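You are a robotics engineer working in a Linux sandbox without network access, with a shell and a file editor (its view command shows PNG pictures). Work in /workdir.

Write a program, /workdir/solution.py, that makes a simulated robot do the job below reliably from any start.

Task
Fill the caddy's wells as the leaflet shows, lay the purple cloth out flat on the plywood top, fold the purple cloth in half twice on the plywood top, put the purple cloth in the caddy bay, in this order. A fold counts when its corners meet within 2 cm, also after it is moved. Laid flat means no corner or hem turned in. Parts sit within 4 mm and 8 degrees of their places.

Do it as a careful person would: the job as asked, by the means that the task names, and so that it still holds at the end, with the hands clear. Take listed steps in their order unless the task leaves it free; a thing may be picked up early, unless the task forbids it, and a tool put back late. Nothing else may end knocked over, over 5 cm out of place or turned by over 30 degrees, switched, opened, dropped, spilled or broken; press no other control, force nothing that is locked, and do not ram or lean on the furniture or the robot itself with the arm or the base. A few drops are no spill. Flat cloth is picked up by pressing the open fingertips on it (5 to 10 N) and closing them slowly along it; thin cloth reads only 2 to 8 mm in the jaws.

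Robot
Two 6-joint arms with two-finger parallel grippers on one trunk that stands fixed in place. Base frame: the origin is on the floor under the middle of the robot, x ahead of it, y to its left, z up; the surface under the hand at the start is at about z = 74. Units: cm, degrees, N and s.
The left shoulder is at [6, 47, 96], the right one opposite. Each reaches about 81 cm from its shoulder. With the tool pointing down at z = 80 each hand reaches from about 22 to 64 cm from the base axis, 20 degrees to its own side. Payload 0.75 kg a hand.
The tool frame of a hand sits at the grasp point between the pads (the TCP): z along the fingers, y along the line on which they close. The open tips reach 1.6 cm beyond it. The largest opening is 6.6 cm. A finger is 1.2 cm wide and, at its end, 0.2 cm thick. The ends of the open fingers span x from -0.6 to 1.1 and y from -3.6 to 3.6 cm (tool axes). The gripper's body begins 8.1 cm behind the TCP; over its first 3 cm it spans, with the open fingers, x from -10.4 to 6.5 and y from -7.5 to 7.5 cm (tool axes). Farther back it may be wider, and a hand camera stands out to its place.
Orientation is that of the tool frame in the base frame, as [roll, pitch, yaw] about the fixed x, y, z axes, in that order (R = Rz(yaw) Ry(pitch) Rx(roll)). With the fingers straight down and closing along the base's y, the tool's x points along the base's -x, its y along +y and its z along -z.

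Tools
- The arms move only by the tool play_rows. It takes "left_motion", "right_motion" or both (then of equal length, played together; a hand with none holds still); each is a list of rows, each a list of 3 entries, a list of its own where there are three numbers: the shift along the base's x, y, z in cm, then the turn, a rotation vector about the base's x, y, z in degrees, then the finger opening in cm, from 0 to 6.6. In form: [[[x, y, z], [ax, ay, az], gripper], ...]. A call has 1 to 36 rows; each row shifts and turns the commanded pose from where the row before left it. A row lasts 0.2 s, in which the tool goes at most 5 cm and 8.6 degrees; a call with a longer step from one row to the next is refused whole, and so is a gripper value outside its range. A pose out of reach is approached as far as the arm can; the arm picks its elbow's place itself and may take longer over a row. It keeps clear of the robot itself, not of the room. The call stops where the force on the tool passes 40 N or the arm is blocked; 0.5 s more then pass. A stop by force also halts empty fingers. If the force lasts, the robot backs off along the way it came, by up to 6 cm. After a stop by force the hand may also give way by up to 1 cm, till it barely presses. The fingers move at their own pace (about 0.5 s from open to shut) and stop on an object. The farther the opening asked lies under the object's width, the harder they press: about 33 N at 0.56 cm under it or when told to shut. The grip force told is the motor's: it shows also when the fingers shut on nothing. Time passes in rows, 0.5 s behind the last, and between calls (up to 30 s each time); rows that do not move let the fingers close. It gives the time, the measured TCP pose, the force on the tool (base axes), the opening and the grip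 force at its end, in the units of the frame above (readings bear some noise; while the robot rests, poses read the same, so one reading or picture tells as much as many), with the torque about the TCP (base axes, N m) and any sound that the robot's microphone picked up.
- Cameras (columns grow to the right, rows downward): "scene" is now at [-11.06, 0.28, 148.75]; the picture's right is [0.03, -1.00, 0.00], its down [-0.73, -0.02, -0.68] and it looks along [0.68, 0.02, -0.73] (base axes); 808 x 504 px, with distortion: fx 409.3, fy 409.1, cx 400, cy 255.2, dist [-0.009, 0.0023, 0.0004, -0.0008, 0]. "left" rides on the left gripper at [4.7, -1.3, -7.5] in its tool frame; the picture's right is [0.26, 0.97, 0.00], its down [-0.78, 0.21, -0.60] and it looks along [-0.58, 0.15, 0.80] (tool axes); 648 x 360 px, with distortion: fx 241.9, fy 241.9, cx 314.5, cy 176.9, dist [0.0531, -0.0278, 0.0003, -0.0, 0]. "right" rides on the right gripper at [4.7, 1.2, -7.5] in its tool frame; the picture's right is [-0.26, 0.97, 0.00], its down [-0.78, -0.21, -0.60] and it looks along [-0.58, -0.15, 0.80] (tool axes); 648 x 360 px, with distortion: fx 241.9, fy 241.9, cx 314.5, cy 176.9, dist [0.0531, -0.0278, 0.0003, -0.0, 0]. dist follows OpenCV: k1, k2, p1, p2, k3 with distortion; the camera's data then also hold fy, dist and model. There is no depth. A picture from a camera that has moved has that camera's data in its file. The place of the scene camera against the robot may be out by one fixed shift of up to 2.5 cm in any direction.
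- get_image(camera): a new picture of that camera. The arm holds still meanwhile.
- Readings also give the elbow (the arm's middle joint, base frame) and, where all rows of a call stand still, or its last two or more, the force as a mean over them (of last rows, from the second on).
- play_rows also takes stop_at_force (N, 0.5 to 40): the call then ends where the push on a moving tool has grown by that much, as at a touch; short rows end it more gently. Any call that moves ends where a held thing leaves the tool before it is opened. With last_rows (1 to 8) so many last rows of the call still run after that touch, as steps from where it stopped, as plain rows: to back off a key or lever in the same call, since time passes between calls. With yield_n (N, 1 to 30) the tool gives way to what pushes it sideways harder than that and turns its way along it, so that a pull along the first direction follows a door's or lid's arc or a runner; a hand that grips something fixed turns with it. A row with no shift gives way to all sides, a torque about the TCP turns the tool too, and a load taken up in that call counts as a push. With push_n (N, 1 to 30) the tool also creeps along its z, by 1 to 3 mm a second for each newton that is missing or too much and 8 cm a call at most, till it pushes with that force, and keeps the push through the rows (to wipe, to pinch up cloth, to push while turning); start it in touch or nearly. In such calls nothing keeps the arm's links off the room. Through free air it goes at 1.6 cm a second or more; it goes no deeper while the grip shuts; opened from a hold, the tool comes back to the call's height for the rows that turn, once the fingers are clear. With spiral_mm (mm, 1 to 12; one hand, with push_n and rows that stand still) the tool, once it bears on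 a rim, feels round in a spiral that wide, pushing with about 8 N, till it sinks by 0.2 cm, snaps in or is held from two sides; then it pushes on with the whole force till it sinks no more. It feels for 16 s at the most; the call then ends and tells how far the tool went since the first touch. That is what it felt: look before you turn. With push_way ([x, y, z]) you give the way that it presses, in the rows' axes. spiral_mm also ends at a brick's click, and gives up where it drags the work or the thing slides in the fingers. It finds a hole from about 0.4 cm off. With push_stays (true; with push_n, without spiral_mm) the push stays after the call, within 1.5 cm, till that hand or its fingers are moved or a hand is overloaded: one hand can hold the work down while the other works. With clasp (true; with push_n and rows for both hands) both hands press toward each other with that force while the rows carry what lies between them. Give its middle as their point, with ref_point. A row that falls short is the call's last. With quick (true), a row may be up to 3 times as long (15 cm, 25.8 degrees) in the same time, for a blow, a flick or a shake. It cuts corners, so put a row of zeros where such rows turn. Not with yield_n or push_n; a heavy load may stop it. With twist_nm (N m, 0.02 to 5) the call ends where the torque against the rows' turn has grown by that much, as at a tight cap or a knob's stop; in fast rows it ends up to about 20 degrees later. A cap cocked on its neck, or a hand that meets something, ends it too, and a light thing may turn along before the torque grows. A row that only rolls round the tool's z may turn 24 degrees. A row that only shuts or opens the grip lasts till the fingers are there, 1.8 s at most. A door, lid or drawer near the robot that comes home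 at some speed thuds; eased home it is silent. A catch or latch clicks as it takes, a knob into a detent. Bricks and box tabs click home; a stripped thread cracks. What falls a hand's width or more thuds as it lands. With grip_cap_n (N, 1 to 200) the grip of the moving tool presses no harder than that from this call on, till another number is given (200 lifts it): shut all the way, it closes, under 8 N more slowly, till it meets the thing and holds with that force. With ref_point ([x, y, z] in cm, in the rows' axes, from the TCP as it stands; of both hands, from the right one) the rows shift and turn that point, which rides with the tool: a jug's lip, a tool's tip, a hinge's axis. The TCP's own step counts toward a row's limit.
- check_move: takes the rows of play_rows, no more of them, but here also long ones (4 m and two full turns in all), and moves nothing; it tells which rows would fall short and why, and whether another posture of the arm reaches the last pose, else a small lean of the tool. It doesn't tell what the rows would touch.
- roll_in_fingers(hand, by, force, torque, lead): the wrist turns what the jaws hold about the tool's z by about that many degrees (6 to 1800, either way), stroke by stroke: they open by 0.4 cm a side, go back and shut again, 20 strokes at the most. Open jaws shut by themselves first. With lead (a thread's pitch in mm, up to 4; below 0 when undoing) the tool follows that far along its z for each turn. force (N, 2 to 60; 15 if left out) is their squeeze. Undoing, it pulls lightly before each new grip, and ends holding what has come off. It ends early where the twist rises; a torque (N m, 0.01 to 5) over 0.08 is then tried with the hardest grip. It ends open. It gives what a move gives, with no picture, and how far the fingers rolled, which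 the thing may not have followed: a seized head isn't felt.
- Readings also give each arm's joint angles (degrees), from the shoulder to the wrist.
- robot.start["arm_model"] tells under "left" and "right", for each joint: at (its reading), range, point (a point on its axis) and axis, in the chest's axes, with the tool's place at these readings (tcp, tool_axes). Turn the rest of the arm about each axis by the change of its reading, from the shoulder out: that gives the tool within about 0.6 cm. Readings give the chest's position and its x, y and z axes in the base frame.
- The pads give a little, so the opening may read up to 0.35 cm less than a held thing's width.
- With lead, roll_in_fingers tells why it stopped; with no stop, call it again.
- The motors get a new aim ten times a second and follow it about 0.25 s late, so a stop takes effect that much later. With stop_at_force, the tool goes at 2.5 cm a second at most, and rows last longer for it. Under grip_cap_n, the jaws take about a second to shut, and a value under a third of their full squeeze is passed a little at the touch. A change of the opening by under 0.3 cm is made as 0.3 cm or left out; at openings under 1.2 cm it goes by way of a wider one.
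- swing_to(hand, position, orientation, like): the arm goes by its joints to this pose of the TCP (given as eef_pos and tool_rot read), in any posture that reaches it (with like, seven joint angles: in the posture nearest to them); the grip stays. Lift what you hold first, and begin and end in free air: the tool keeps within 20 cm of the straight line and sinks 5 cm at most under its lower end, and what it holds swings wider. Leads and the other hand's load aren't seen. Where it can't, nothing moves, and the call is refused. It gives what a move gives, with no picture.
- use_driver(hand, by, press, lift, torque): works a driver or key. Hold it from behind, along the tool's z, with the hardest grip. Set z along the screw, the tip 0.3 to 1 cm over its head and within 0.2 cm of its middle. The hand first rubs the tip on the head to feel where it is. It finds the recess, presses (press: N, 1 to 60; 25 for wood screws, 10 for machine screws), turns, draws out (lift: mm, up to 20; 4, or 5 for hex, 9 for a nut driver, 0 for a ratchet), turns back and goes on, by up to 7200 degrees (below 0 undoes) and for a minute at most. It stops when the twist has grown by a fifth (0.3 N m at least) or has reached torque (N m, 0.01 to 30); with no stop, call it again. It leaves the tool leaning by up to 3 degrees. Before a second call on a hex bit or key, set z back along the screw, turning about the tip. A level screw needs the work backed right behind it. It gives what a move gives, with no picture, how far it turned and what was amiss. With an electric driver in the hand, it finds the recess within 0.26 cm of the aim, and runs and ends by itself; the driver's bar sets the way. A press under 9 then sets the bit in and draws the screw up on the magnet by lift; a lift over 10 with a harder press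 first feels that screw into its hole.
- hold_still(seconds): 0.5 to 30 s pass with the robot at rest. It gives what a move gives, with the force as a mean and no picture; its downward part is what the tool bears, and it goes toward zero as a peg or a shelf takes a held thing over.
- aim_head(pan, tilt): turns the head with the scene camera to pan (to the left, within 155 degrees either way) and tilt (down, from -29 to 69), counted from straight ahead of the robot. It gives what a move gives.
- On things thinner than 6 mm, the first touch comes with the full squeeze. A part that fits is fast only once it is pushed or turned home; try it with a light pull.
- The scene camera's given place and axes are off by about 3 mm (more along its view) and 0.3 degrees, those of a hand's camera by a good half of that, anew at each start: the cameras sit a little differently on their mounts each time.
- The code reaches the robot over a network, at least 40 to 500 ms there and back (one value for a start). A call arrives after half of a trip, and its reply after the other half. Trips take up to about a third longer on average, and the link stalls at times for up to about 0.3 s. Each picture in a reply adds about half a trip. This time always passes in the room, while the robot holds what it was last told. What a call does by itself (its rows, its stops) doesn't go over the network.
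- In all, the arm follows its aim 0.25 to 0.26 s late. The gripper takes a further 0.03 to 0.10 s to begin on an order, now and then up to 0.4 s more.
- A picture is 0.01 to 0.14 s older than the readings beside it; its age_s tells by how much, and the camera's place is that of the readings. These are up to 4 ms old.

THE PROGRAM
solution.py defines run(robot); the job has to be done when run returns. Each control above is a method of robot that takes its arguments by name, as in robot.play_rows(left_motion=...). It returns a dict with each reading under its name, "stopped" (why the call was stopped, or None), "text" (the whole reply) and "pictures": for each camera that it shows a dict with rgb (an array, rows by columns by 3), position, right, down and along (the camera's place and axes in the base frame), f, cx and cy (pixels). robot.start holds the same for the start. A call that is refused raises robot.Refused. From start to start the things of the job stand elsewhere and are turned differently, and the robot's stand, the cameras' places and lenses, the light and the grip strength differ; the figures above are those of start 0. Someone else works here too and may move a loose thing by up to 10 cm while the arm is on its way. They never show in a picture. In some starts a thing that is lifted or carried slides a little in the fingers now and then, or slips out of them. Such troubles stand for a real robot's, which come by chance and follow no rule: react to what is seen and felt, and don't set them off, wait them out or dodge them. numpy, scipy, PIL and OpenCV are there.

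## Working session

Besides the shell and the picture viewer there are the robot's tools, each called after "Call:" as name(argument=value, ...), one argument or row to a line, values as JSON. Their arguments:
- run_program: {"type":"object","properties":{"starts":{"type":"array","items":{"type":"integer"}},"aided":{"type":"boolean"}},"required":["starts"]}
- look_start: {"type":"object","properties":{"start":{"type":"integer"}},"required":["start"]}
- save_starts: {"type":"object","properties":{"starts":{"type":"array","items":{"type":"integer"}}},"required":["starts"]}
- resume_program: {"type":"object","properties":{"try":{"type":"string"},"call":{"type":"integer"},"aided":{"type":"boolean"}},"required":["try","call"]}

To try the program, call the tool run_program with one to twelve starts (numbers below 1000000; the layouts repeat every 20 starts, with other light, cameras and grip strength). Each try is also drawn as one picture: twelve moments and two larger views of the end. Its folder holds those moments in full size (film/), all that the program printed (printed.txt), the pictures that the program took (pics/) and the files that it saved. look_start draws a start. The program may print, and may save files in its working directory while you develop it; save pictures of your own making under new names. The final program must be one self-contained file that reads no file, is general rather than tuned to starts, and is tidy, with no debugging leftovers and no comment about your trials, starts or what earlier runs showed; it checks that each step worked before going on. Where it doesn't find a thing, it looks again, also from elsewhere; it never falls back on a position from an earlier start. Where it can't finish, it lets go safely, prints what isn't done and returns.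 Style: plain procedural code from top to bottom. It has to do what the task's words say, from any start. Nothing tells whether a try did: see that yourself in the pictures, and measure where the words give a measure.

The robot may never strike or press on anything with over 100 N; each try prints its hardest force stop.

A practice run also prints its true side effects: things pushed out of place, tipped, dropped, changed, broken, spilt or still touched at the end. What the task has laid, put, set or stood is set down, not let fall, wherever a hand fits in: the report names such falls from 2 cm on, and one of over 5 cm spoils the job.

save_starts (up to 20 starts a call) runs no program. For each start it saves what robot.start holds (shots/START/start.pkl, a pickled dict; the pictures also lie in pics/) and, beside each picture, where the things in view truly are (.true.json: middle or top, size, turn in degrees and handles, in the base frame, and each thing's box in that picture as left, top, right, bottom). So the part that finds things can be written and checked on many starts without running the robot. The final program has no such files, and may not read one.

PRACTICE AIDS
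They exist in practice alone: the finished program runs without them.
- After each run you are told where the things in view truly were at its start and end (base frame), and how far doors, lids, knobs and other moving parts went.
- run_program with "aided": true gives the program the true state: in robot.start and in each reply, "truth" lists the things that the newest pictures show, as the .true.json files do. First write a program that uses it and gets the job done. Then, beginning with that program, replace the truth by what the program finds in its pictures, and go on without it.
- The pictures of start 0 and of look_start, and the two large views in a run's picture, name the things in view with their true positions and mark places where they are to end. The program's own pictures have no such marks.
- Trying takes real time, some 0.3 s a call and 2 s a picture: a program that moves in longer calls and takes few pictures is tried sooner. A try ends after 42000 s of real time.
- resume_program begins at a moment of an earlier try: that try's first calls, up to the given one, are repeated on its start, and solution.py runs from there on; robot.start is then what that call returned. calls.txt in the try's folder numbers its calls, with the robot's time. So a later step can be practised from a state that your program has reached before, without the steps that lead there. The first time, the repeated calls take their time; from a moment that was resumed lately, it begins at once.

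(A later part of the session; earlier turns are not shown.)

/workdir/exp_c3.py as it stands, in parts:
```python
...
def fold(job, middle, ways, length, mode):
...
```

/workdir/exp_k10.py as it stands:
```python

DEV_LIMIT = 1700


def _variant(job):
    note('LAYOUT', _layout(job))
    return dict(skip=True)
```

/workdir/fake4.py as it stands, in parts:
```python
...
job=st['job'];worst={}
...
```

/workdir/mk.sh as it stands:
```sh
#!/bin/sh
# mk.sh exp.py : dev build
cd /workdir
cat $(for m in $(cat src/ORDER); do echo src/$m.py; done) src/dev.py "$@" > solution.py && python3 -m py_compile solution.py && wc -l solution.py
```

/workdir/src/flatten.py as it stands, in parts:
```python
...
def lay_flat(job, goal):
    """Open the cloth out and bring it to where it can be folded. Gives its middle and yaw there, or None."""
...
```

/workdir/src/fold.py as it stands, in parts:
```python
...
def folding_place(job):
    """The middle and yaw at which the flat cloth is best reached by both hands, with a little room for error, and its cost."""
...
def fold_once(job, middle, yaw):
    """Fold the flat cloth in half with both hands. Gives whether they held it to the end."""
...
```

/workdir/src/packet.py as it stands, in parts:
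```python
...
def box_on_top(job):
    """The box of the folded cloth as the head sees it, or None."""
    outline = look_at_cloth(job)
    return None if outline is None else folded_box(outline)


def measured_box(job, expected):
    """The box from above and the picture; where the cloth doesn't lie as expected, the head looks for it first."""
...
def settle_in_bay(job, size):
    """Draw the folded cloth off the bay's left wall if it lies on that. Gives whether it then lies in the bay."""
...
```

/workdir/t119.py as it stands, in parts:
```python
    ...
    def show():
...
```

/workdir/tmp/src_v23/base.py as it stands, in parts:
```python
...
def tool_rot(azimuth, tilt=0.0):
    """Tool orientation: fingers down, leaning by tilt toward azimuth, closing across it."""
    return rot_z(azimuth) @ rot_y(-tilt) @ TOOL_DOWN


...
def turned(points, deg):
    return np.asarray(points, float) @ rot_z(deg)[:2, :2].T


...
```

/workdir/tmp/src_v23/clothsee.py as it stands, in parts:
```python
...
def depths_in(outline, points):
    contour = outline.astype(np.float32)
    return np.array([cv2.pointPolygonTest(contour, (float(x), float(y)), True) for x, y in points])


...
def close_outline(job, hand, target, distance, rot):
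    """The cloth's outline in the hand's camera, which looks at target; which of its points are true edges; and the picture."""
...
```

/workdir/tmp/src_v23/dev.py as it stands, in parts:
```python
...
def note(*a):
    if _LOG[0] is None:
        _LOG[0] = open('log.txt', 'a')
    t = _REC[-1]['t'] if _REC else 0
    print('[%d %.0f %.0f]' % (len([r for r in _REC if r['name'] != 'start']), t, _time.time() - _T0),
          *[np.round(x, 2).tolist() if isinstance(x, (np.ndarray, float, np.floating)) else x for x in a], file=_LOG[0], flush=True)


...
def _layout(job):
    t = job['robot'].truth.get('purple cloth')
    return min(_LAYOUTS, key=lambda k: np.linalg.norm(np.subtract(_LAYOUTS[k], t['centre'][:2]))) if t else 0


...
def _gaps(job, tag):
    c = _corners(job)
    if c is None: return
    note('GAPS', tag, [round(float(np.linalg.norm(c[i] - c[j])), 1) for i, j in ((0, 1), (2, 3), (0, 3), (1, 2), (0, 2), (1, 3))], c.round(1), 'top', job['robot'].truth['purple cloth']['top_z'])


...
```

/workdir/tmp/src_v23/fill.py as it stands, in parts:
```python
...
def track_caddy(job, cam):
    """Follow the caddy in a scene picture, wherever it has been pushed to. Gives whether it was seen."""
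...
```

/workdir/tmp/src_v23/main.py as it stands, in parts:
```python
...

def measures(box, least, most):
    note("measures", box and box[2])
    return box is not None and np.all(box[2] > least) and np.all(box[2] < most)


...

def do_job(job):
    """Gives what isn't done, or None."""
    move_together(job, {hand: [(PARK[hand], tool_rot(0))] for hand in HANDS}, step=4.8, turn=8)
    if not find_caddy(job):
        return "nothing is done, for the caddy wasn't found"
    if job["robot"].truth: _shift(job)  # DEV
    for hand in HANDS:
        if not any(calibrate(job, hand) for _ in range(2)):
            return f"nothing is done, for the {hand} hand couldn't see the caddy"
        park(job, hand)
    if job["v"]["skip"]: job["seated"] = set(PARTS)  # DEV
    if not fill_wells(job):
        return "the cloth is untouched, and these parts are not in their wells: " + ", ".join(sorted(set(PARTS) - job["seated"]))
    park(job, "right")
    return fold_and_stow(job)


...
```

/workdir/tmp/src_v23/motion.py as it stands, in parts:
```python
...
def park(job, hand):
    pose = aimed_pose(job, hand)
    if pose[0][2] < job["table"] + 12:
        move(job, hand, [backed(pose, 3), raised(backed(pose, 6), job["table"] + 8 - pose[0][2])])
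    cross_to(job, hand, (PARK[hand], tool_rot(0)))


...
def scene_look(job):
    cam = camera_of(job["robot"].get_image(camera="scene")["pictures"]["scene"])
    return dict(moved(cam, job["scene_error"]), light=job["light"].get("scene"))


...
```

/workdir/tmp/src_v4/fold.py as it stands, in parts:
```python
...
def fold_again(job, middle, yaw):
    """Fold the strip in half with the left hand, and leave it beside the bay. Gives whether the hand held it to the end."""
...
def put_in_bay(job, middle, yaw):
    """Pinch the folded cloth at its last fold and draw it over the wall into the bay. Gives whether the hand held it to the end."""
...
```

```bash
cd /workdir && python3 - <<'E'
def sub(f,a,b):
    s=open('src/'+f).read();assert s.count(a)==1,(f,a,s.count(a));open('src/'+f,'w').write(s.replace(a,b))
s=open('src/fold.py').read()
s+='''

def corner_notch(job, strip, side):
    """How deep the outline is notched at one of the strip's open corners, as it is where the two layers lie askew."""
    middle, yaw, size = strip
    corner = middle + turned(size / 2 * [1, side], yaw)
    outline, seen, _ = close_outline(job, "left", corner, 21, tool_rot(0))
    points = outline[seen & (np.linalg.norm(outline - corner, axis=1) < 3.3)]
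    depths = depths_in(cv2.convexHull(np.vstack([points, middle]).astype(np.float32)), points)
    note("NOTCH", side, max(depths, default=0.0), len(points))
    return max(depths, default=0.0)
'''
open('src/fold.py','w').write(s)
s=open('src/main.py').read()
a=s.index('def measures');b=s.index('def do_job')
s=s[:a].rstrip('\n')+'''

# The least and the most that an evenly folded cloth measures, and the deepest notch that its corners show.
STRIP_SIZES, PACKET_SIZES, DEEPEST_NOTCH = np.array([(13.3, 28.3), (16.3, 31.2)]), np.array([13.3, 16.4]), 0.42


def measures(box, sizes, leeway=0.0):
    note("measures", box and box[2])
    return box is not None and np.all(box[2] > sizes[0] - leeway) and np.all(box[2] < sizes[1] + leeway)


def fold_twice(job, middle, yaw, leeway):
    """Fold the flat cloth in half and, if its layers have come out even, once more. Gives its box if they are even then, else None."""
    _gaps(job, "flat")  # DEV
    strip = box_on_top(job) if fold_once(job, middle, yaw) else None
    _gaps(job, "fold1")  # DEV
    if not measures(strip, STRIP_SIZES, leeway) or max(corner_notch(job, strip, side) for side in (-1, 1)) > DEEPEST_NOTCH + leeway:
        return None
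    if job["time"] < job["v"].pop("redo", 0): return note("FORCED REDO")  # DEV
    box = fold_again(job, strip)
    box = box and measured_box(job, box)[0]
    _gaps(job, "fold2")  # DEV
    return box if measures(box, PACKET_SIZES, leeway) else None


def fold_and_stow(job):
    """Lay the cloth flat, fold it and put it in the bay, beginning anew where a step goes wrong. Gives what isn't done."""
    undone, box = "the cloth is not laid flat, folded and put in the bay", None
    for leeway in (0.0, 0.0, 0.3, 0.6, 1.2, 1.2):
        park(job, "left")
        track_caddy(job, scene_look(job))
        quarters = 0
        if not measures(box, PACKET_SIZES, leeway + 0.3):
            flat = lay_flat(job, folding_place(job))
            note("FLAT", flat)
            if flat is None:
                break
            undone, box, quarters = "the cloth is not folded and put in the bay", fold_twice(job, *flat, leeway), 2
        if box is None:
            continue
        if put_in_bay(job, box, quarters):
            if not settle_in_bay(job, box[2]):
                return "the folded cloth doesn't lie well in the bay"
            return None if measures(box, PACKET_SIZES) else "the corners of the cloth in the bay may not meet"
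        undone, box = "the folded cloth is not in the bay", box_on_top(job)
    return undone


'''+s[b:]
open('src/main.py','w').write(s)
open('exp_k11.py','w').write('''

DEV_LIMIT = 1700


def _variant(job):
    note('LAYOUT', _layout(job))
    return dict(skip=True, redo=420)
''')
E
./mk.sh exp_k11.py; cat fake4.py | head -60; timeout 400 python3 fake4.py 3 | tail -5; tail -30 /tmp/log.txt | cut -c1-160
```

```text
3258 solution.py
# dry run of the cloth steps with a drawn cloth: fake4.py LAYOUT
import sys,os,numpy as np,lib0,cv2
src=open('/workdir/solution.py').read();G={};exec(compile(src,'solution.py','exec'),G)
S,T=lib0.load(int(sys.argv[1]));os.chdir('/tmp')
A=np.array
st={'poly':A([[38,20],[55,24],[50,38],[40,36.]]),'n':0}
class Fake:
    class Refused(Exception): pass
    def __init__(s):
        s.start=dict(S,truth=list(T.values()))
        s.pose={h:G['reading'](s.start,h) for h in ('left','right')};s.cmd=dict(s.pose);s.g={'left':6.6,'right':6.6};s.t=0;s.first=True
        s.mount={}
        for h in s.pose:
            c=G['camera_of'](S['pictures'][h]);p,r=s.pose[h];s.mount[h]=(r.T@(c['pos']-p),c['axes']@r)
    def rep(s):
        d=dict(t=s.t,stopped=None,text='',pictures={},truth=list(T.values()))
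        for h,(p,r) in s.pose.items():
            d.update({h+'_eef_pos':list(p),h+'_tool_rot':list(G['Rotation'].from_matrix(r).as_euler('xyz',degrees=True)),h+'_opening':max(.2,s.g[h]),h+'_contact_force':[0,0,0],h+'_gripper_force':0})
        return d
    def play_rows(s,**k):
        n=0
        for h in s.pose:
            rows=k.get(h+'_motion',[]);assert len(rows)<=36;n=max(n,len(rows))
            for a,b,g in rows:
                assert np.linalg.norm(a)<=5 and np.linalg.norm(b)<=8.6 and 0<=g<=6.6,(a,b,g)
                s.cmd[h]=(s.cmd[h][0]+a,G['rot_vec'](b)@s.cmd[h][1]);s.g[h]=g
                qc=G['inverse'](h,*s.cmd[h]);q=G['inverse'](h,*s.pose[h]);one=np.ones(6)
                s.pose[h]=G['forward'](h,np.clip(q,qc-G['joint_lead'](qc,one),qc-G['joint_lead'](qc,-one)))
                st.setdefault('track',[]).append((h,s.pose[h],g))
        s.t+=.2*n+.6
        return s.rep()
    def aim_head(s,**k): return s.rep()
    def hold_still(s,**k): return s.rep()
    def get_image(s,camera):
        p=dict(S['pictures'][camera])
        if s.first: s.first=False
        else:
            if camera!='scene':
                pos,rot=s.pose[camera];m=s.mount[camera];ax=m[1]@rot.T
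                p.update(position=pos+rot@m[0],right=ax[0],down=ax[1],along=ax[2])
            cam=G['camera_of'](p);im=np.full(p['rgb'].shape,(200,170,125),np.uint8);im[:30]=120
            P=st['poly'];P=np.vstack([np.linspace(a,b,20) for a,b in zip(P,np.roll(P,-1,0))])
            if camera=='scene': cam=G['moved'](cam,st['job']['scene_error'])
            cv2.fillPoly(im,[(G['project'](cam,np.c_[P,np.full(len(P),74.2)])*8).astype(np.int32)],(120,70,150),cv2.LINE_AA,3);p['rgb']=im
        return dict(s.rep(),pictures={camera:p})
def after(name,fn):
    f=G[name]
    def g(job,*a):
        st['job']=job;t0=job['time'];r=f(job,*a);fn(job,r,*a);print(name,round(job['time']-t0,1),r if name!='find_caddy' else '');return r
    G[name]=g
box=G['box_corners']
G['calibrate']=lambda job,h:True
after('find_caddy',lambda *a:0)
G['track_caddy']=lambda *a:True;G['fill_wells']=lambda *a:True
after('folding_place',lambda job,r:st.update(goal=r))
after('hang_and_lay',lambda job,*a:st.update(poly=A([[26,45],[54,33],[66,45],[54,57.]])))
def slid(job,r,start,end,*more):
    if more: st['poly']=st['poly']+end-start; return
    st['n']+=1;n=st['n']
    cutbox=lambda m,y,c:m+G['turned'](A([[15,15-c],[15-c,15],[-15,15],[-15,-15],[15,-15]]),y)
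slide 11.4 None
slide 11.4 None
fold_once 19.8 False
Not done: the cloth is not folded and put in the bay
{('left', 'things'): (-1.0, [49.0, 31.0, 72.0]), ('left', 'caddy'): (0.2, [32.0, 9.0, 69.0]), ('left', 'margin'): (1.3, [63.0, 55.0, 73.0]), ('right', 'things'): (4.0, [33.0, -13.0, 102.0]), ('right', 'caddy'): (12.4, [33.0, 6.0, 91.0]), ('right', 'margin'): (5.8, [33.0, 6.0, 92.0])}
[664 1309 64]    numbered BDAC
[664 1309 64] arch cost 165.19 -10.09
[664 1309 64] arch cost 2.63 1.46
[668 1318 64] FAULT 0 None [0, 0, 0, 0] [0, 0, 0, 0]
[668 1318 64]    numbered BDAC
[668 1318 64] arch cost 98.71 -8.94
[668 1318 64] lack 0.0 0.0 (array([34.02164226, 22.97777193]), np.float64(2.0)) [0, 0, 0, 0] [0, 0, 0, 0]
[668 1318 65] plan 2.0 [[(40+36j), (53+61j), (1-0j)], [(34+39j), (34+39j), (1-0j)], [(58+36j), (58+36j), (1-0j)]]
[671 1328 65] felt 0.09
[671 1328 65] slid [-0.0, -0.0, 0.24]
[674 1332 65] SEE 1.02 42.56 0 open 0.2 top 80.2 [[35.5, 26.0, 74.1], [39.9, 17.1, 74.1], [34.8, 25.5, 77.5], [48.6, 34.6, 74.1]] sides [15.7, 9.9, 10.4, 16.9]
[674 1332 65] arch cost 0.79 13.78
[678 1339 65] FAULT 1 None [0, 0, 0, 0] [0, 0, 0, 0]
[678 1339 65]    numbered BDAC
[678 1339 65] arch cost 165.18 -10.09
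[678 1339 65] arch cost 2.63 1.46
[682 1347 65] FAULT 0 None [0, 0, 0, 0] [0, 0, 0, 0]
[682 1347 65]    numbered BDAC
[682 1347 65] arch cost 98.71 -8.94
[682 1347 65] lack 0.0 0.0 (array([34.02164226, 22.97777193]), np.float64(2.0)) [0, 0, 0, 0] [0, 0, 0, 0]
[686 1360 65] SURVEY [nan, nan]
[686 1360 65] GAPS survey [9.9, 16.9, 15.7, 10.4, 3.5, 19.5] [[35.5, 26.0, 74.1], [39.9, 17.1, 74.1], [34.8, 25.5, 77.5], [48.6, 34.6, 74.1]] top 80.2
[686 1360 65] FLAT (array([34.02164226, 22.97777193]), np.float64(2.0))
[686 1360 65] GAPS flat [9.9, 16.9, 15.7, 10.4, 3.5, 19.5] [[35.5, 26.0, 74.1], [39.9, 17.1, 74.1], [34.8, 25.5, 77.5], [48.6, 34.6, 74.1]] top 80.2
[689 1370 65] hem right -15.23 14.9 [-15.1, -15.05] width 30.14
[691 1374 65] hem left nan nan [nan, nan] width nan
[692 1380 65] GAPS fold1 [9.9, 16.9, 15.7, 10.4, 3.5, 19.5] [[35.5, 26.0, 74.1], [39.9, 17.1, 74.1], [34.8, 25.5, 77.5], [48.6, 34.6, 74.1]] top 80.2
[692 1380 65] measures None
[694 1384 66] END the cloth is not folded and put in the bay
[694 1384 66] GAPS end [9.9, 16.9, 15.7, 10.4, 3.5, 19.5] [[35.5, 26.0, 74.1], [39.9, 17.1, 74.1], [34.8, 25.5, 77.5], [48.6, 34.6, 74.1]] top 80.2
```

```bash
cd /workdir && cp -r src tmp/src_v24 && ./mk.sh exp_k11.py && python3 -m pyflakes solution.py 2>/dev/null | head
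```

```text
3258 solution.py
```

Call:
run_program(
  starts=[220,223,227,222,224,226,230,232,233,236,239,231],
  aided=true,
)

```text
start 220: the program ran to its end; ended at 604 s after 283 calls; force stops 0; side effects: none; picture: runs/066_start220/film.png
truly, at the start (base frame, cm): wax tin middle [55.3, -43.1, 76.4], turned 98.0 degrees; pocket lube can middle [37.5, -25.8, 79.6], turned -174.0 degrees; tyre sealant bottle middle [45.8, -27.6, 78.6], turned 15.0 degrees; chrome polish bottle middle [60.4, -29.5, 78.9], turned -147.0 degrees; visor spray bottle middle [39.7, -39.2, 79.0], turned 44.0 degrees; touch-up paint bottle middle [24.1, -35.3, 77.4], turned 37.0 degrees; spare bulb case middle [54.1, -33.9, 76.9], turned -157.0 degrees; purple cloth middle [45.9, 27.6, 75.6], its own corners [[41.9, 27.5, 74.1], [43.1, 16.3, 74.1], [39.7, 25.5, 74.1], [56.3, 39.9, 74.6]], 29% lying open; plywood top top [56.0, 0.0, 74.0], turned -90.0 degrees; caddy bay top [34.6, -10.0, 74.4], turned -90.0 degrees; care kit caddy middle [41.0, -10.0, 75.5], turned -90.0 degrees
truly, at the end (base frame, cm): wax tin middle [55.3, -43.1, 76.4], turned 98.0 degrees; pocket lube can middle [37.5, -25.8, 79.6], turned -174.0 degrees; tyre sealant bottle middle [45.8, -27.6, 78.6], turned 15.0 degrees; chrome polish bottle middle [60.4, -29.5, 78.9], turned -147.0 degrees; visor spray bottle middle [39.7, -39.2, 79.0], turned 44.0 degrees; touch-up paint bottle middle [24.1, -35.3, 77.4], turned 37.0 degrees; spare bulb case middle [54.1, -33.9, 76.9], turned -157.0 degrees; purple cloth middle [34.6, -9.7, 74.8], its own corners [[28.2, -2.6, 74.9], [27.9, -3.2, 75.5], [28.2, -2.4, 74.5], [27.8, -2.3, 74.6]], 26% lying open; plywood top top [56.0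, 0.0, 74.0], turned -90.0 degrees; caddy bay top [34.6, -10.0, 74.4], turned -90.0 degrees
Done.

start 223: the program ran to its end; ended at 641 s after 309 calls; force stops 0; side effects: none; picture: runs/066_start223/film.png
truly, at the start (base frame, cm): wax tin middle [57.4, -27.3, 76.4], turned 2.0 degrees; pocket lube can middle [41.8, -40.7, 79.6], turned 141.0 degrees; tyre sealant bottle middle [28.7, -23.2, 78.6], turned -77.0 degrees; chrome polish bottle middle [49.5, -27.8, 78.9], turned -168.0 degrees; visor spray bottle middle [26.0, -30.8, 79.0], turned -125.0 degrees; touch-up paint bottle middle [44.4, -20.7, 77.4], turned -94.0 degrees; spare bulb case middle [27.0, -37.5, 76.9], turned 156.0 degrees; purple cloth middle [39.1, 26.7, 76.2], its own corners [[34.0, 25.8, 74.1], [38.4, 16.9, 74.1], [33.3, 25.3, 77.5], [47.1, 34.4, 74.1]], 20% lying open; plywood top top [51.0, 5.0, 74.0], turned -90.0 degrees; caddy bay top [29.6, -5.0, 74.4], turned -90.0 degrees; care kit caddy middle [36.0, -5.0, 75.5], turned -90.0 degrees; leaflet middle [70.7, 2.0, 87.3], turned -83.0 degrees
truly, at the end (base frame, cm): wax tin middle [57.4, -27.3, 76.4], turned 2.0 degrees; pocket lube can middle [41.8, -40.7, 79.6], turned 141.0 degrees; tyre sealant bottle middle [28.7, -23.2, 78.6], turned -77.0 degrees; chrome polish bottle middle [49.5, -27.8, 78.9], turned -168.0 degrees; visor spray bottle middle [26.0, -30.8, 79.0], turned -125.0 degrees; touch-up paint bottle middle [44.4, -20.7, 77.4], turned -94.0 degrees; spare bulb case middle [27.0, -37.5, 76.9], turned 156.0 degrees; purple cloth middle [29.3, -4.5, 74.8], its own corners [[23.2, 2.8, 74.6], [23.6, 3.3, 74.5], [22.3, 2.2, 74.8], [22.5, 2.8, 74.5]], 27% lying open; plywood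 top top [51.0, 5.0, 74.0], turned -90.0 degrees; caddy bay top [29.6, -5.0, 74.4], turned -90.0 degrees
Done.

start 227: the program ran to its end; ended at 1742 s after 767 calls; force stops 0; side effects: none; picture: runs/066_start227/film.png
truly, at the start (base frame, cm): wax tin middle [64.3, -21.4, 76.4], turned -116.0 degrees; pocket lube can middle [44.5, -26.2, 79.6], turned 109.0 degrees; tyre sealant bottle middle [23.4, -43.3, 78.6], turned 64.0 degrees; chrome polish bottle middle [44.2, -39.4, 78.9], turned -116.0 degrees; visor spray bottle middle [35.0, -20.8, 79.0], turned -67.0 degrees; touch-up paint bottle middle [36.5, -29.7, 77.4], turned 4.0 degrees; spare bulb case middle [23.0, -28.9, 76.9], turned -113.0 degrees; purple cloth middle [36.8, 22.0, 76.5], its own corners [[32.2, 20.3, 74.1], [37.4, 11.9, 74.1], [31.1, 18.4, 77.7], [40.7, 33.4, 74.1]], 20% lying open; plywood top top [51.0, 5.0, 74.0], turned -90.0 degrees; caddy bay top [29.6, -5.0, 74.4], turned -90.0 degrees; care kit caddy middle [36.0, -5.0, 75.5], turned -90.0 degrees; leaflet middle [68.5, 5.8, 87.3], turned -94.0 degrees
truly, at the end (base frame, cm): wax tin middle [64.3, -21.4, 76.4], turned -116.0 degrees; pocket lube can middle [44.5, -26.2, 79.6], turned 109.0 degrees; tyre sealant bottle middle [23.4, -43.3, 78.6], turned 64.0 degrees; chrome polish bottle middle [44.2, -39.4, 78.9], turned -116.0 degrees; visor spray bottle middle [35.0, -20.8, 79.0], turned -67.0 degrees; touch-up paint bottle middle [36.5, -29.7, 77.4], turned 4.0 degrees; spare bulb case middle [23.0, -28.9, 76.9], turned -113.0 degrees; purple cloth middle [48.4, 45.2, 74.2], its own corners [[49.4, 24.7, 74.1], [68.7, 46.5, 74.3], [47.2, 65.8, 74.7], [29.8, 44.5, 75.1]], 98%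 lying open; plywood top top [51.0, 5.0, 74.0], turned -90.0 degrees; caddy bay top [29.6, -5.0, 74.4], turned -90.0 degrees
Not done: the cloth is not folded and put in the bay

start 222: the program ran to its end; ended at 1147 s after 608 calls; force stops 0; side effects: none; picture: runs/066_start222/film.png
truly, at the start (base frame, cm): wax tin middle [60.1, -22.1, 76.4], turned 41.0 degrees; pocket lube can middle [63.3, -10.5, 79.6], turned -146.0 degrees; tyre sealant bottle middle [37.9, -22.1, 78.6], turned 34.0 degrees; chrome polish bottle middle [51.4, -28.2, 78.9], turned 168.0 degrees; visor spray bottle middle [44.4, -35.3, 79.0], turned 24.0 degrees; touch-up paint bottle middle [33.4, -30.0, 77.4], turned -111.0 degrees; spare bulb case middle [28.4, -26.4, 76.9], turned 8.0 degrees; purple cloth middle [45.5, 37.0, 76.0], its own corners [[40.5, 36.5, 74.1], [46.9, 29.7, 74.1], [47.5, 31.3, 77.4], [48.8, 49.8, 74.1]], 23% lying open; plywood top top [56.0, 10.0, 74.0], turned -90.0 degrees; caddy bay top [34.6, 0.0, 74.4], turned -90.0 degrees; care kit caddy middle [41.0, 0.0, 75.5], turned -90.0 degrees
truly, at the end (base frame, cm): wax tin middle [60.1, -22.1, 76.4], turned 41.0 degrees; pocket lube can middle [63.3, -10.5, 79.6], turned -146.0 degrees; tyre sealant bottle middle [37.9, -22.1, 78.6], turned 34.0 degrees; chrome polish bottle middle [51.4, -28.2, 78.9], turned 168.0 degrees; visor spray bottle middle [44.4, -35.3, 79.0], turned 24.0 degrees; touch-up paint bottle middle [33.4, -30.0, 77.4], turned -111.0 degrees; spare bulb case middle [28.4, -26.4, 76.9], turned 8.0 degrees; purple cloth middle [34.1, 0.4, 75.0], its own corners [[27.4, 7.0, 75.3], [27.2, 7.2, 75.4], [27.6, 7.3, 76.3], [27.8, 7.5, 74.5]], 26% lying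 open; plywood top top [56.0, 10.0, 74.0], turned -90.0 degrees; caddy bay top [34.6, 0.0, 74.4], turned -90.0 degrees
Done.

start 224: the program ran to its end; ended at 596 s after 308 calls; force stops 0; side effects: none; picture: runs/066_start224/film.png
truly, at the start (base frame, cm): wax tin middle [48.7, -23.3, 76.4], turned -123.0 degrees; pocket lube can middle [60.2, -28.7, 79.6], turned -139.0 degrees; tyre sealant bottle middle [34.4, -42.9, 78.6], turned -73.0 degrees; chrome polish bottle middle [41.8, -32.4, 78.9], turned 102.0 degrees; visor spray bottle middle [36.8, -23.8, 79.0], turned 19.0 degrees; touch-up paint bottle middle [60.8, -21.6, 77.4], turned 4.0 degrees; spare bulb case middle [42.4, -41.9, 76.9], turned 158.0 degrees; purple cloth middle [45.1, 33.6, 75.9], its own corners [[40.6, 33.2, 74.1], [46.2, 25.1, 74.1], [39.3, 28.9, 77.4], [52.1, 44.9, 74.1]], 22% lying open; plywood top top [61.0, 5.0, 74.0], turned -90.0 degrees; caddy bay top [39.6, -5.0, 74.4], turned -90.0 degrees; care kit caddy middle [46.0, -5.0, 75.5], turned -90.0 degrees
truly, at the end (base frame, cm): wax tin middle [48.7, -23.3, 76.4], turned -123.0 degrees; pocket lube can middle [60.2, -28.7, 79.6], turned -139.0 degrees; tyre sealant bottle middle [34.4, -42.9, 78.6], turned -73.0 degrees; chrome polish bottle middle [41.8, -32.4, 78.9], turned 102.0 degrees; visor spray bottle middle [36.8, -23.8, 79.0], turned 19.0 degrees; touch-up paint bottle middle [60.8, -21.6, 77.4], turned 4.0 degrees; spare bulb case middle [42.4, -41.9, 76.9], turned 158.0 degrees; purple cloth middle [39.4, -5.1, 74.9], its own corners [[32.7, 1.9, 76.2], [32.8, 1.9, 74.5], [32.6, 2.0, 74.9], [33.1, 2.1, 75.9]], 26% lying open; plywood top top [61.0, 5.0, 74.0], turned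 -90.0 degrees; caddy bay top [39.6, -5.0, 74.4], turned -90.0 degrees
Done.

start 226: the program ran to its end; ended at 805 s after 335 calls; force stops 0; side effects: none; picture: runs/066_start226/film.png
truly, at the start (base frame, cm): wax tin middle [41.9, -43.8, 76.4], turned 94.0 degrees; pocket lube can middle [32.0, -47.8, 79.6], turned 12.0 degrees; tyre sealant bottle middle [34.4, -38.2, 78.6], turned -178.0 degrees; chrome polish bottle middle [50.7, -43.6, 78.9], turned 71.0 degrees; visor spray bottle middle [65.9, -35.0, 79.0], turned 144.0 degrees; touch-up paint bottle middle [44.1, -53.9, 77.4], turned 45.0 degrees; spare bulb case middle [50.7, -36.0, 76.9], turned 78.0 degrees; purple cloth middle [42.4, 11.0, 76.1], its own corners [[38.2, 8.9, 74.1], [45.3, 1.6, 74.1], [37.3, 6.4, 77.3], [50.3, 18.9, 74.1]], 21% lying open; plywood top top [61.0, -10.0, 74.0], turned -90.0 degrees; caddy bay top [39.6, -20.0, 74.4], turned -90.0 degrees; care kit caddy middle [46.0, -20.0, 75.5], turned -90.0 degrees
truly, at the end (base frame, cm): wax tin middle [41.9, -43.8, 76.4], turned 94.0 degrees; pocket lube can middle [32.0, -47.8, 79.6], turned 12.0 degrees; tyre sealant bottle middle [34.4, -38.2, 78.6], turned -178.0 degrees; chrome polish bottle middle [50.7, -43.6, 78.9], turned 71.0 degrees; visor spray bottle middle [65.9, -35.0, 79.0], turned 144.0 degrees; touch-up paint bottle middle [44.1, -53.9, 77.4], turned 45.0 degrees; spare bulb case middle [50.7, -36.0, 76.9], turned 78.0 degrees; purple cloth middle [39.6, -18.7, 74.7], its own corners [[33.0, -12.1, 75.1], [33.0, -11.0, 74.8], [32.9, -11.2, 74.7], [33.0, -11.5, 74.5]], 27% lying open; plywood top top [61.0, -10.0, 74.0], turned -90.0 degrees; caddy bay top [39.6, -20.0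, 74.4], turned -90.0 degrees
Done.

start 230: the program ran to its end; ended at 929 s after 413 calls; force stops 0; side effects: none; picture: runs/066_start230/film.png
truly, at the start (base frame, cm): wax tin middle [40.5, -29.7, 76.4], turned -179.0 degrees; pocket lube can middle [53.0, -30.2, 79.6], turned -27.0 degrees; tyre sealant bottle middle [44.7, -42.1, 78.6], turned 19.0 degrees; chrome polish bottle middle [61.8, -24.2, 78.9], turned -173.0 degrees; visor spray bottle middle [68.2, -35.7, 79.0], turned 31.0 degrees; touch-up paint bottle middle [60.0, -36.5, 77.4], turned -35.0 degrees; spare bulb case middle [30.3, -37.4, 76.9], turned -26.0 degrees; purple cloth middle [47.3, 30.5, 75.6], its own corners [[41.7, 30.1, 74.1], [48.6, 22.5, 74.1], [53.1, 21.9, 74.1], [53.0, 43.5, 74.3]], 29% lying open; plywood top top [61.0, 0.0, 74.0], turned -90.0 degrees; caddy bay top [39.6, -10.0, 74.4], turned -90.0 degrees; care kit caddy middle [46.0, -10.0, 75.5], turned -90.0 degrees
truly, at the end (base frame, cm): wax tin middle [40.5, -29.7, 76.4], turned -179.0 degrees; pocket lube can middle [53.0, -30.2, 79.6], turned -27.0 degrees; tyre sealant bottle middle [44.7, -42.1, 78.6], turned 19.0 degrees; chrome polish bottle middle [61.8, -24.2, 78.9], turned -173.0 degrees; visor spray bottle middle [68.2, -35.7, 79.0], turned 31.0 degrees; touch-up paint bottle middle [60.0, -36.5, 77.4], turned -35.0 degrees; spare bulb case middle [30.3, -37.4, 76.9], turned -26.0 degrees; purple cloth middle [39.4, -9.7, 74.8], its own corners [[32.8, -3.5, 76.1], [33.0, -1.9, 74.5], [32.7, -1.9, 74.7], [32.7, -3.3, 75.9]], 26% lying open; plywood top top [61.0, 0.0, 74.0], turned -90.0 degrees; caddy bay top [39.6, -10.0, 74.4], turned -90.0 degrees
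Done.

start 232: the program ran to its end; ended at 584 s after 291 calls; force stops 1, the hardest at 40 N; side effects: none; picture: runs/066_start232/film.png
truly, at the start (base frame, cm): wax tin middle [32.9, -47.6, 76.4], turned -18.0 degrees; pocket lube can middle [62.8, -32.0, 79.6], turned -22.0 degrees; tyre sealant bottle middle [39.6, -37.3, 78.6], turned 20.0 degrees; chrome polish bottle middle [47.2, -54.3, 78.9], turned -101.0 degrees; visor spray bottle middle [53.8, -36.8, 79.0], turned 116.0 degrees; touch-up paint bottle middle [52.0, -30.3, 77.4], turned 163.0 degrees; spare bulb case middle [53.5, -50.6, 76.9], turned 64.0 degrees; purple cloth middle [46.9, 21.9, 76.5], its own corners [[42.8, 20.6, 74.1], [48.3, 16.3, 74.1], [42.2, 22.2, 74.1], [49.4, 33.0, 74.1]], 21% lying open; plywood top top [61.0, -5.0, 74.0], turned -90.0 degrees; caddy bay top [39.6, -15.0, 74.4], turned -90.0 degrees; care kit caddy middle [46.0, -15.0, 75.5], turned -90.0 degrees
truly, at the end (base frame, cm): wax tin middle [32.9, -47.6, 76.4], turned -18.0 degrees; pocket lube can middle [62.8, -32.0, 79.6], turned -22.0 degrees; tyre sealant bottle middle [39.6, -37.3, 78.6], turned 20.0 degrees; chrome polish bottle middle [47.2, -54.3, 78.9], turned -101.0 degrees; visor spray bottle middle [53.8, -36.8, 79.0], turned 116.0 degrees; touch-up paint bottle middle [52.0, -30.3, 77.4], turned 163.0 degrees; spare bulb case middle [53.5, -50.6, 76.9], turned 64.0 degrees; purple cloth middle [39.3, -15.0, 74.8], its own corners [[32.6, -7.9, 74.9], [32.7, -7.2, 74.7], [33.0, -7.3, 74.5], [32.1, -8.7, 75.1]], 27% lying open; plywood top top [61.0, -5.0, 74.0], turned -90.0 degrees; caddy bay top [39.6, -15.0, 74.4], turned -90.0 degrees
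Done.

start 233: the program ran to its end; ended at 976 s after 464 calls; force stops 0; side effects: none; picture: runs/066_start233/film.png
truly, at the start (base frame, cm): wax tin middle [55.2, -46.1, 76.4], turned 157.0 degrees; pocket lube can middle [58.0, -32.4, 79.6], turned -39.0 degrees; tyre sealant bottle middle [46.1, -50.7, 78.6], turned -141.0 degrees; chrome polish bottle middle [45.6, -37.2, 78.9], turned 173.0 degrees; visor spray bottle middle [37.9, -30.5, 79.0], turned 116.0 degrees; touch-up paint bottle middle [40.0, -50.5, 77.4], turned -121.0 degrees; spare bulb case middle [34.8, -41.4, 76.9], turned -62.0 degrees; purple cloth middle [53.2, 22.3, 76.1], its own corners [[47.9, 19.9, 74.1], [54.4, 11.6, 74.1], [47.4, 22.5, 77.8], [58.9, 34.5, 74.2]], 22% lying open; plywood top top [61.0, -5.0, 74.0], turned -90.0 degrees; caddy bay top [39.6, -15.0, 74.4], turned -90.0 degrees; care kit caddy middle [46.0, -15.0, 75.5], turned -90.0 degrees
truly, at the end (base frame, cm): wax tin middle [55.2, -46.1, 76.4], turned 157.0 degrees; pocket lube can middle [58.0, -32.4, 79.6], turned -39.0 degrees; tyre sealant bottle middle [46.1, -50.7, 78.6], turned -141.0 degrees; chrome polish bottle middle [45.6, -37.2, 78.9], turned 173.0 degrees; visor spray bottle middle [37.9, -30.5, 79.0], turned 116.0 degrees; touch-up paint bottle middle [40.0, -50.5, 77.4], turned -121.0 degrees; spare bulb case middle [34.8, -41.4, 76.9], turned -62.0 degrees; purple cloth middle [39.2, -15.2, 74.8], its own corners [[32.9, -8.0, 75.1], [32.4, -7.7, 75.2], [33.0, -8.4, 75.8], [32.6, -8.0, 74.5]], 26% lying open; plywood top top [61.0, -5.0, 74.0], turned -90.0 degrees; caddy bay top [39.6, -15.0, 74.4], turned -90.0 degrees
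Done.

start 236: the program ran to its end; ended at 714 s after 326 calls; force stops 0; side effects: none; picture: runs/066_start236/film.png
truly, at the start (base frame, cm): wax tin middle [28.7, -21.1, 76.4], turned 107.0 degrees; pocket lube can middle [51.3, -24.0, 79.6], turned -177.0 degrees; tyre sealant bottle middle [51.9, -35.5, 78.6], turned -85.0 degrees; chrome polish bottle middle [66.4, -29.6, 78.9], turned 19.0 degrees; visor spray bottle middle [39.4, -26.8, 79.0], turned 172.0 degrees; touch-up paint bottle middle [61.7, -23.7, 77.4], turned -70.0 degrees; spare bulb case middle [39.8, -35.7, 76.9], turned 91.0 degrees; purple cloth middle [48.1, 30.4, 75.6], its own corners [[44.8, 30.8, 74.1], [45.9, 19.6, 74.1], [41.3, 26.2, 74.6], [58.2, 41.1, 74.1]], 26% lying open; plywood top top [56.0, 5.0, 74.0], turned -90.0 degrees; caddy bay top [34.6, -5.0, 74.4], turned -90.0 degrees; care kit caddy middle [41.0, -5.0, 75.5], turned -90.0 degrees
truly, at the end (base frame, cm): wax tin middle [28.7, -21.1, 76.4], turned 107.0 degrees; pocket lube can middle [51.3, -24.0, 79.6], turned -177.0 degrees; tyre sealant bottle middle [51.9, -35.5, 78.6], turned -85.0 degrees; chrome polish bottle middle [66.4, -29.6, 78.9], turned 19.0 degrees; visor spray bottle middle [39.4, -26.8, 79.0], turned 172.0 degrees; touch-up paint bottle middle [61.7, -23.7, 77.4], turned -70.0 degrees; spare bulb case middle [39.8, -35.7, 76.9], turned 91.0 degrees; purple cloth middle [34.2, -5.0, 74.8], its own corners [[27.6, 2.0, 74.6], [27.8, 2.1, 74.5], [27.1, 1.5, 74.9], [27.3, 2.0, 74.8]], 27% lying open; plywood top top [56.0, 5.0, 74.0], turned -90.0 degrees; caddy bay top [34.6, -5.0, 74.4], turned -90.0 degrees
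Done.

start 239: the program ran to its end; ended at 690 s after 343 calls; force stops 0; side effects: none; picture: runs/066_start239/film.png
truly, at the start (base frame, cm): wax tin middle [40.8, -35.6, 76.4], turned 159.0 degrees; pocket lube can middle [64.7, -28.5, 79.6], turned -28.0 degrees; tyre sealant bottle middle [56.4, -22.0, 78.6], turned 84.0 degrees; chrome polish bottle middle [51.8, -33.2, 78.9], turned 70.0 degrees; visor spray bottle middle [39.7, -26.7, 79.0], turned 175.0 degrees; touch-up paint bottle middle [66.3, -18.8, 77.4], turned -43.0 degrees; spare bulb case middle [61.7, -40.8, 76.9], turned 147.0 degrees; purple cloth middle [51.8, 28.6, 76.2], its own corners [[47.2, 27.0, 74.1], [53.7, 18.8, 74.1], [46.0, 26.1, 78.3], [56.6, 40.1, 74.1]], 19% lying open; plywood top top [61.0, 5.0, 74.0], turned -90.0 degrees; caddy bay top [39.6, -5.0, 74.4], turned -90.0 degrees; care kit caddy middle [46.0, -5.0, 75.5], turned -90.0 degrees
truly, at the end (base frame, cm): wax tin middle [40.8, -35.6, 76.4], turned 159.0 degrees; pocket lube can middle [64.7, -28.5, 79.6], turned -28.0 degrees; tyre sealant bottle middle [56.4, -22.0, 78.6], turned 84.0 degrees; chrome polish bottle middle [51.8, -33.2, 78.9], turned 70.0 degrees; visor spray bottle middle [39.7, -26.7, 79.0], turned 175.0 degrees; touch-up paint bottle middle [66.3, -18.8, 77.4], turned -43.0 degrees; spare bulb case middle [61.7, -40.8, 76.9], turned 147.0 degrees; purple cloth middle [39.5, -5.4, 74.9], its own corners [[32.8, 1.2, 76.3], [33.1, 2.2, 74.5], [33.2, 1.8, 75.0], [32.6, 1.1, 75.6]], 26% lying open; plywood top top [61.0, 5.0, 74.0], turned -90.0 degrees; caddy bay top [39.6, -5.0, 74.4], turned -90.0 degrees
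Done.

start 231: the program ran to its end; ended at 635 s after 323 calls; force stops 1, the hardest at 40 N; side effects: none; picture: runs/066_start231/film.png
truly, at the start (base frame, cm): wax tin middle [44.6, -42.6, 76.4], turned 159.0 degrees; pocket lube can middle [58.5, -22.7, 79.6], turned 136.0 degrees; tyre sealant bottle middle [36.4, -25.2, 78.6], turned -156.0 degrees; chrome polish bottle middle [62.5, -32.9, 78.9], turned -101.0 degrees; visor spray bottle middle [46.1, -26.4, 79.0], turned 90.0 degrees; touch-up paint bottle middle [49.5, -20.0, 77.4], turned 116.0 degrees; spare bulb case middle [50.8, -32.9, 76.9], turned 134.0 degrees; purple cloth middle [46.6, 36.1, 76.4], its own corners [[42.0, 35.8, 74.1], [47.1, 29.5, 74.1], [40.1, 33.8, 74.1], [45.8, 48.7, 74.1]], 20% lying open; plywood top top [61.0, 5.0, 74.0], turned -90.0 degrees; caddy bay top [39.6, -5.0, 74.4], turned -90.0 degrees; care kit caddy middle [46.0, -5.0, 75.5], turned -90.0 degrees
truly, at the end (base frame, cm): wax tin middle [44.6, -42.6, 76.4], turned 159.0 degrees; pocket lube can middle [58.5, -22.7, 79.6], turned 136.0 degrees; tyre sealant bottle middle [36.4, -25.2, 78.6], turned -156.0 degrees; chrome polish bottle middle [62.5, -32.9, 78.9], turned -101.0 degrees; visor spray bottle middle [46.1, -26.4, 79.0], turned 90.0 degrees; touch-up paint bottle middle [49.5, -20.0, 77.4], turned 116.0 degrees; spare bulb case middle [50.8, -32.9, 76.9], turned 134.0 degrees; purple cloth middle [39.4, -5.1, 74.8], its own corners [[33.5, 2.6, 74.5], [32.3, 1.4, 75.8], [32.6, 1.9, 74.9], [33.3, 2.5, 75.0]], 27% lying open; plywood top top [61.0, 5.0, 74.0], turned -90.0 degrees; caddy bay top [39.6, -5.0, 74.4], turned -90.0 degrees
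Done.
```

```bash
cd /workdir && python3 t113.py 066 | cut -c1-260; grep -hE "NOTCH|FORCED|GAPS (fold1|fold2|end)|STOPPED" runs/066_start*/log.txt | cut -c1-200 | head -0; for d in runs/066_start*; do echo $d; grep -E "NOTCH|FORCED|GAPS (fold1|fold2|end)|STOPPED" $d/log.txt | sed -E 's/\[\[.*\]\]//' | cut -c1-150; done
```

```text
220 R( 0.2  0.0) L( 0.1 -0.6) | x  0.1 -0.4 -0.2 y  0.1 -0.0 -0.1 z  0.0  0.2  0.8 0.9/0.5  | x  0.2 -0.2  0.1 y  0.1 -0.2 -0.9 z  0.0  0.4  1.0 1.3/0.9 
222 R( 0.2 -0.4) L( 0.3 -0.6) | x  0.1  0.4  0.0 y -0.2  0.4  0.7 z  0.5  0.5  1.4 1.9/0.9  | x  0.2  0.4 -0.0 y -0.2 -0.0  0.0 z  0.4  0.5  1.4 1.8/0.7 
223 R( 0.4 -0.7) L( 0.3 -0.4) | x  0.1  1.1  0.9 y -0.3  1.0  0.7 z  0.1 -0.1  0.3 1.7/1.6  | x  0.2  0.9  1.1 y -0.2 -0.2 -0.9 z  0.0 -0.0  0.2 1.7/1.7 
224 R( 0.3  0.1) L( 0.1 -0.8) | x  0.1 -0.4 -0.5 y  0.0  0.8  1.0 z  0.1  1.2  1.4 1.9/1.2  | x  0.1 -0.4 -0.0 y  0.1  0.2 -0.1 z  0.2  1.2  1.5 1.7/0.5 
226 R( 0.2  0.2) L( 0.6  0.0) | x  0.1 -0.2 -0.6 y  0.1  1.0  0.7 z  0.1  0.0  0.4 1.0/1.0  | x  0.1 -0.1 -0.1 y  0.2  0.3 -0.8 z  0.1  0.2  0.5 1.1/1.1 
230 R( 0.4 -0.1) L( 0.1 -0.3) | x  0.2 -0.2 -0.5 y -0.0 -0.5 -0.4 z  0.2  0.9  1.2 1.5/0.8  | x  0.2  0.2  0.1 y  0.0 -1.4 -1.6 z  0.1  1.3  1.5 2.3/1.6*
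231 R( 0.1 -0.2) L(-0.2 -0.5) | x  0.0  0.6  0.6 y -0.0  0.4  0.5 z  0.2  0.2  1.0 1.3/0.8  | x  0.1  0.8  1.1 y -0.1 -0.7 -1.2 z  0.2  0.2  1.0 2.1/1.7*
232 R( 0.3 -0.1) L(-0.1 -0.3) | x  0.1  0.0  0.2 y  0.1 -0.2 -0.5 z  0.1  0.2  0.6 0.9/0.6  | x  0.1  0.2  0.8 y  0.1 -0.6 -1.4 z  0.1  0.3  0.5 1.8/1.7 
233 R(-0.3 -0.1) L( 1.1 -0.2) | x -0.1  0.1 -0.9 y -0.1  1.0  0.8 z  0.2  0.2  0.8 1.6/1.2  | x -0.1  0.4 -0.2 y  0.0  0.3 -0.4 z  0.3  0.4  1.0 1.4/0.9 
236 R( 0.4 -0.1) L(-0.2 -1.1) | x  0.1  0.5  0.4 y -0.1  0.5  0.4 z  0.0  0.0  0.3 0.7/0.7  | x  0.1  0.4  0.6 y -0.1 -0.1 -0.6 z  0.0  0.2  0.4 1.0/0.9 
239 R(-0.1 -0.4) L( 0.3 -0.8) | x -0.1  0.3  0.0 y -0.2 -0.5 -0.2 z  0.2  0.9  1.5 1.8/0.8  | x -0.0  0.6  0.4 y -0.2 -0.9 -0.8 z  0.2  0.8  1.5 2.1/1.2*
11 fail 3D 3 2D 0 [1.52 0.81 1.73 1.1 ]
runs/066_start220
[143 308 407] STOPPED ['left'] out of reach [(array([63.4, 30.3, 75.7]), array([-21.8,   6.6,  14.2]))]
[154 330 431] STOPPED ['left'] stopped in row 12 (left hand): the held thing left the tool; the commanded pose is now the [(array([40.3, 27.3, 75.9]),
[189 418 563] GAPS fold1 [0.8, 0.4, 28.8, 29.4, 28.8, 29.4]  top 75.1
[191 424 567] NOTCH -1 0.06 22
[193 427 569] NOTCH 1 0.06 21
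[211 471 649] STOPPED ['left'] stopped in row 4 (left hand): the held thing left the tool; the commanded pose is now the  [(array([36. , 61.7, 75.9]),
[236 509 715] GAPS fold2 [0.6, 0.3, 0.5, 0.9, 0.4, 0.9]  top 75.4
[283 604 937] GAPS end [0.9, 0.4, 0.6, 1.3, 0.4, 1.3]  top 76.0
runs/066_start222
[206 410 601] GAPS fold1 [0.5, 0.9, 29.7, 29.3, 29.4, 29.6]  top 75.5
[208 414 604] NOTCH -1 0.04 23
[210 417 606] NOTCH 1 0.05 21
[210 417 606] FORCED REDO
[529 1004 1382] GAPS fold1 [28.6, 29.6, 1.1, 0.7, 29.2, 29.0]  top 75.3
[531 1009 1384] NOTCH -1 0.05 20
[533 1012 1386] NOTCH 1 0.14 21
[562 1059 1464] GAPS fold2 [0.7, 1.9, 1.0, 1.0, 1.3, 1.0]  top 76.7
[608 1147 1638] GAPS end [0.3, 1.8, 1.0, 1.0, 1.1, 1.1]  top 77.3
runs/066_start223
[222 479 642] GAPS fold1 [0.8, 0.6, 28.7, 29.8, 29.1, 29.4]  top 75.5
[224 484 646] NOTCH -1 0.11 20
[226 487 648] NOTCH 1 0.03 22
[255 537 739] GAPS fold2 [0.7, 0.5, 1.7, 1.2, 1.3, 1.5]  top 75.7
[309 641 952] GAPS end [0.6, 0.7, 0.7, 1.7, 1.1, 1.2]  top 75.9
runs/066_start224
[102 201 292] STOPPED ['left'] out of reach [(array([67.6, 55.2, 75.7]), array([-18.6,  -3.7,  13.8]))]
[221 441 635] GAPS fold1 [29.9, 29.2, 0.8, 0.6, 30.0, 29.1]  top 75.3
[223 445 638] NOTCH -1 0.04 25
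[225 448 640] NOTCH 1 0.15 21
[254 496 721] GAPS fold2 [1.9, 1.4, 0.3, 0.4, 1.7, 1.6]  top 76.4
[308 596 949] GAPS end [1.7, 1.1, 0.5, 0.5, 1.3, 1.4]  top 77.0
runs/066_start226
[127 310 419] STOPPED ['left'] out of reach [(array([60.7, 21.3, 75.9]), array([-15.4,   7.9,  18.1]))]
[239 582 776] GAPS fold1 [0.7, 0.4, 29.5, 29.7, 29.7, 29.5]  top 75.3
[241 588 781] NOTCH -1 0.07 25
[243 592 783] NOTCH 1 0.04 22
[272 651 886] GAPS fold2 [0.6, 0.3, 1.0, 1.0, 1.0, 1.0]  top 75.8
[335 804 1164] GAPS end [1.1, 0.4, 0.8, 0.2, 1.0, 0.6]  top 76.2
runs/066_start227
[133 270 336] STOPPED ['left'] stopped in row 12 (left hand): the held thing left the tool; the commanded pose is now the [(array([37.5, 39.6, 76. ]),
[171 358 482] GAPS fold1 [0.4, 1.6, 28.8, 29.9, 29.6, 29.1]  top 75.4
[173 363 485] NOTCH -1 0.04 23
[175 366 488] NOTCH 1 0.05 23
[175 366 488] FORCED REDO
[270 601 909] STOPPED ['left'] stopped in row 7 (left hand): the held thing left the tool; the commanded pose is now the  [(array([55.6, 59.1, 75.5]),
[712 1638 2506] STOPPED ['left'] out of reach [(array([64. , 43. , 75.8]), array([-4.2, -0.1, 13.9]))]
[767 1742 2676] GAPS end [29.1, 27.5, 27.9, 28.9, 41.2, 39.0]  top 75.1
runs/066_start230
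[333 772 1066] GAPS fold1 [29.7, 29.3, 0.4, 0.6, 29.6, 29.4]  top 75.2
[335 778 1069] NOTCH -1 0.04 24
[337 781 1071] NOTCH 1 0.14 20
[366 834 1155] GAPS fold2 [1.5, 0.9, 0.4, 0.6, 1.3, 1.3]  top 75.6
[413 929 1342] GAPS end [2.3, 1.8, 0.3, 0.4, 2.1, 2.0]  top 76.2
runs/066_start231
[52 94 116] STOPPED ['left'] stopped in row 8 (left hand): the held thing left the tool; the commanded pose is now the  [(array([57.4, 56.5, 76. ]), a
[156 311 462] STOPPED ['left'] stopped in row 12 (left hand): the force on the tool passed its limit at 40 N (the reading [(array([68.1, 46.2, 76.7]),
[236 476 674] GAPS fold1 [29.6, 28.9, 0.4, 0.8, 29.1, 29.4]  top 75.3
[238 481 677] NOTCH -1 0.07 22
[240 484 680] NOTCH 1 0.03 21
[269 531 765] GAPS fold2 [1.3, 0.7, 0.3, 0.7, 0.8, 1.1]  top 76.0
[323 635 997] GAPS end [2.1, 0.9, 0.5, 1.1, 1.2, 1.7]  top 75.9
runs/066_start232
[77 167 226] STOPPED ['left'] stopped in row 11 (left hand): the force on the tool passed its limit at 40 N (the reading [(array([70.9, 53.8, 75.9]), 
[204 426 599] GAPS fold1 [29.1, 29.5, 0.4, 0.7, 29.2, 29.4]  top 74.8
[206 432 603] NOTCH -1 0.09 25
[208 435 605] NOTCH 1 0.03 22
[237 483 697] GAPS fold2 [0.3, 0.9, 0.5, 0.3, 0.4, 0.8]  top 75.4
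[291 584 942] GAPS end [0.7, 1.8, 1.0, 0.4, 0.8, 1.7]  top 76.0
runs/066_start233
[121 250 328] STOPPED ['left'] out of reach [(array([62.9, 23.5, 75.8]), array([-16.9,   7.7,  17. ]))]
[162 350 458] GAPS fold1 [0.6, 0.4, 29.5, 29.6, 29.7, 29.4]  top 75.2
[164 356 462] NOTCH -1 0.03 24
[166 359 464] NOTCH 1 0.05 25
[166 359 464] FORCED REDO
[377 817 1110] GAPS fold1 [29.0, 29.3, 0.6, 1.1, 29.2, 29.1]  top 75.3
[379 823 1113] NOTCH -1 0.04 23
[381 826 1115] NOTCH 1 0.07 24
[410 874 1195] GAPS fold2 [1.1, 1.6, 0.5, 1.2, 1.3, 1.0]  top 75.8
[464 976 1403] GAPS end [0.6, 1.4, 0.7, 1.1, 0.8, 0.8]  top 75.8
runs/066_start236
[239 546 790] GAPS fold1 [0.5, 1.4, 28.0, 29.2, 29.1, 28.1]  top 75.4
[241 551 793] NOTCH -1 0.02 21
[243 554 795] NOTCH 1 0.03 20
[272 606 886] GAPS fold2 [0.4, 0.3, 0.7, 0.7, 0.6, 0.7]  top 75.6
[326 714 1106] GAPS end [0.2, 0.5, 0.4, 1.0, 0.8, 0.6]  top 75.9
runs/066_start239
[131 276 414] STOPPED ['left'] stopped in row 12 (left hand): the held thing left the tool; the commanded pose is now the [(array([36.4, 61.1, 76. ]),
[256 536 750] GAPS fold1 [29.5, 28.3, 0.9, 0.6, 29.1, 28.7]  top 75.3
[258 540 753] NOTCH -1 0.04 21
[260 543 755] NOTCH 1 0.15 22
[290 592 858] GAPS fold2 [1.8, 0.8, 0.7, 0.6, 1.3, 1.3]  top 76.6
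[343 690 1070] GAPS end [2.1, 1.1, 0.7, 0.6, 1.5, 1.6]  top 77.1
```

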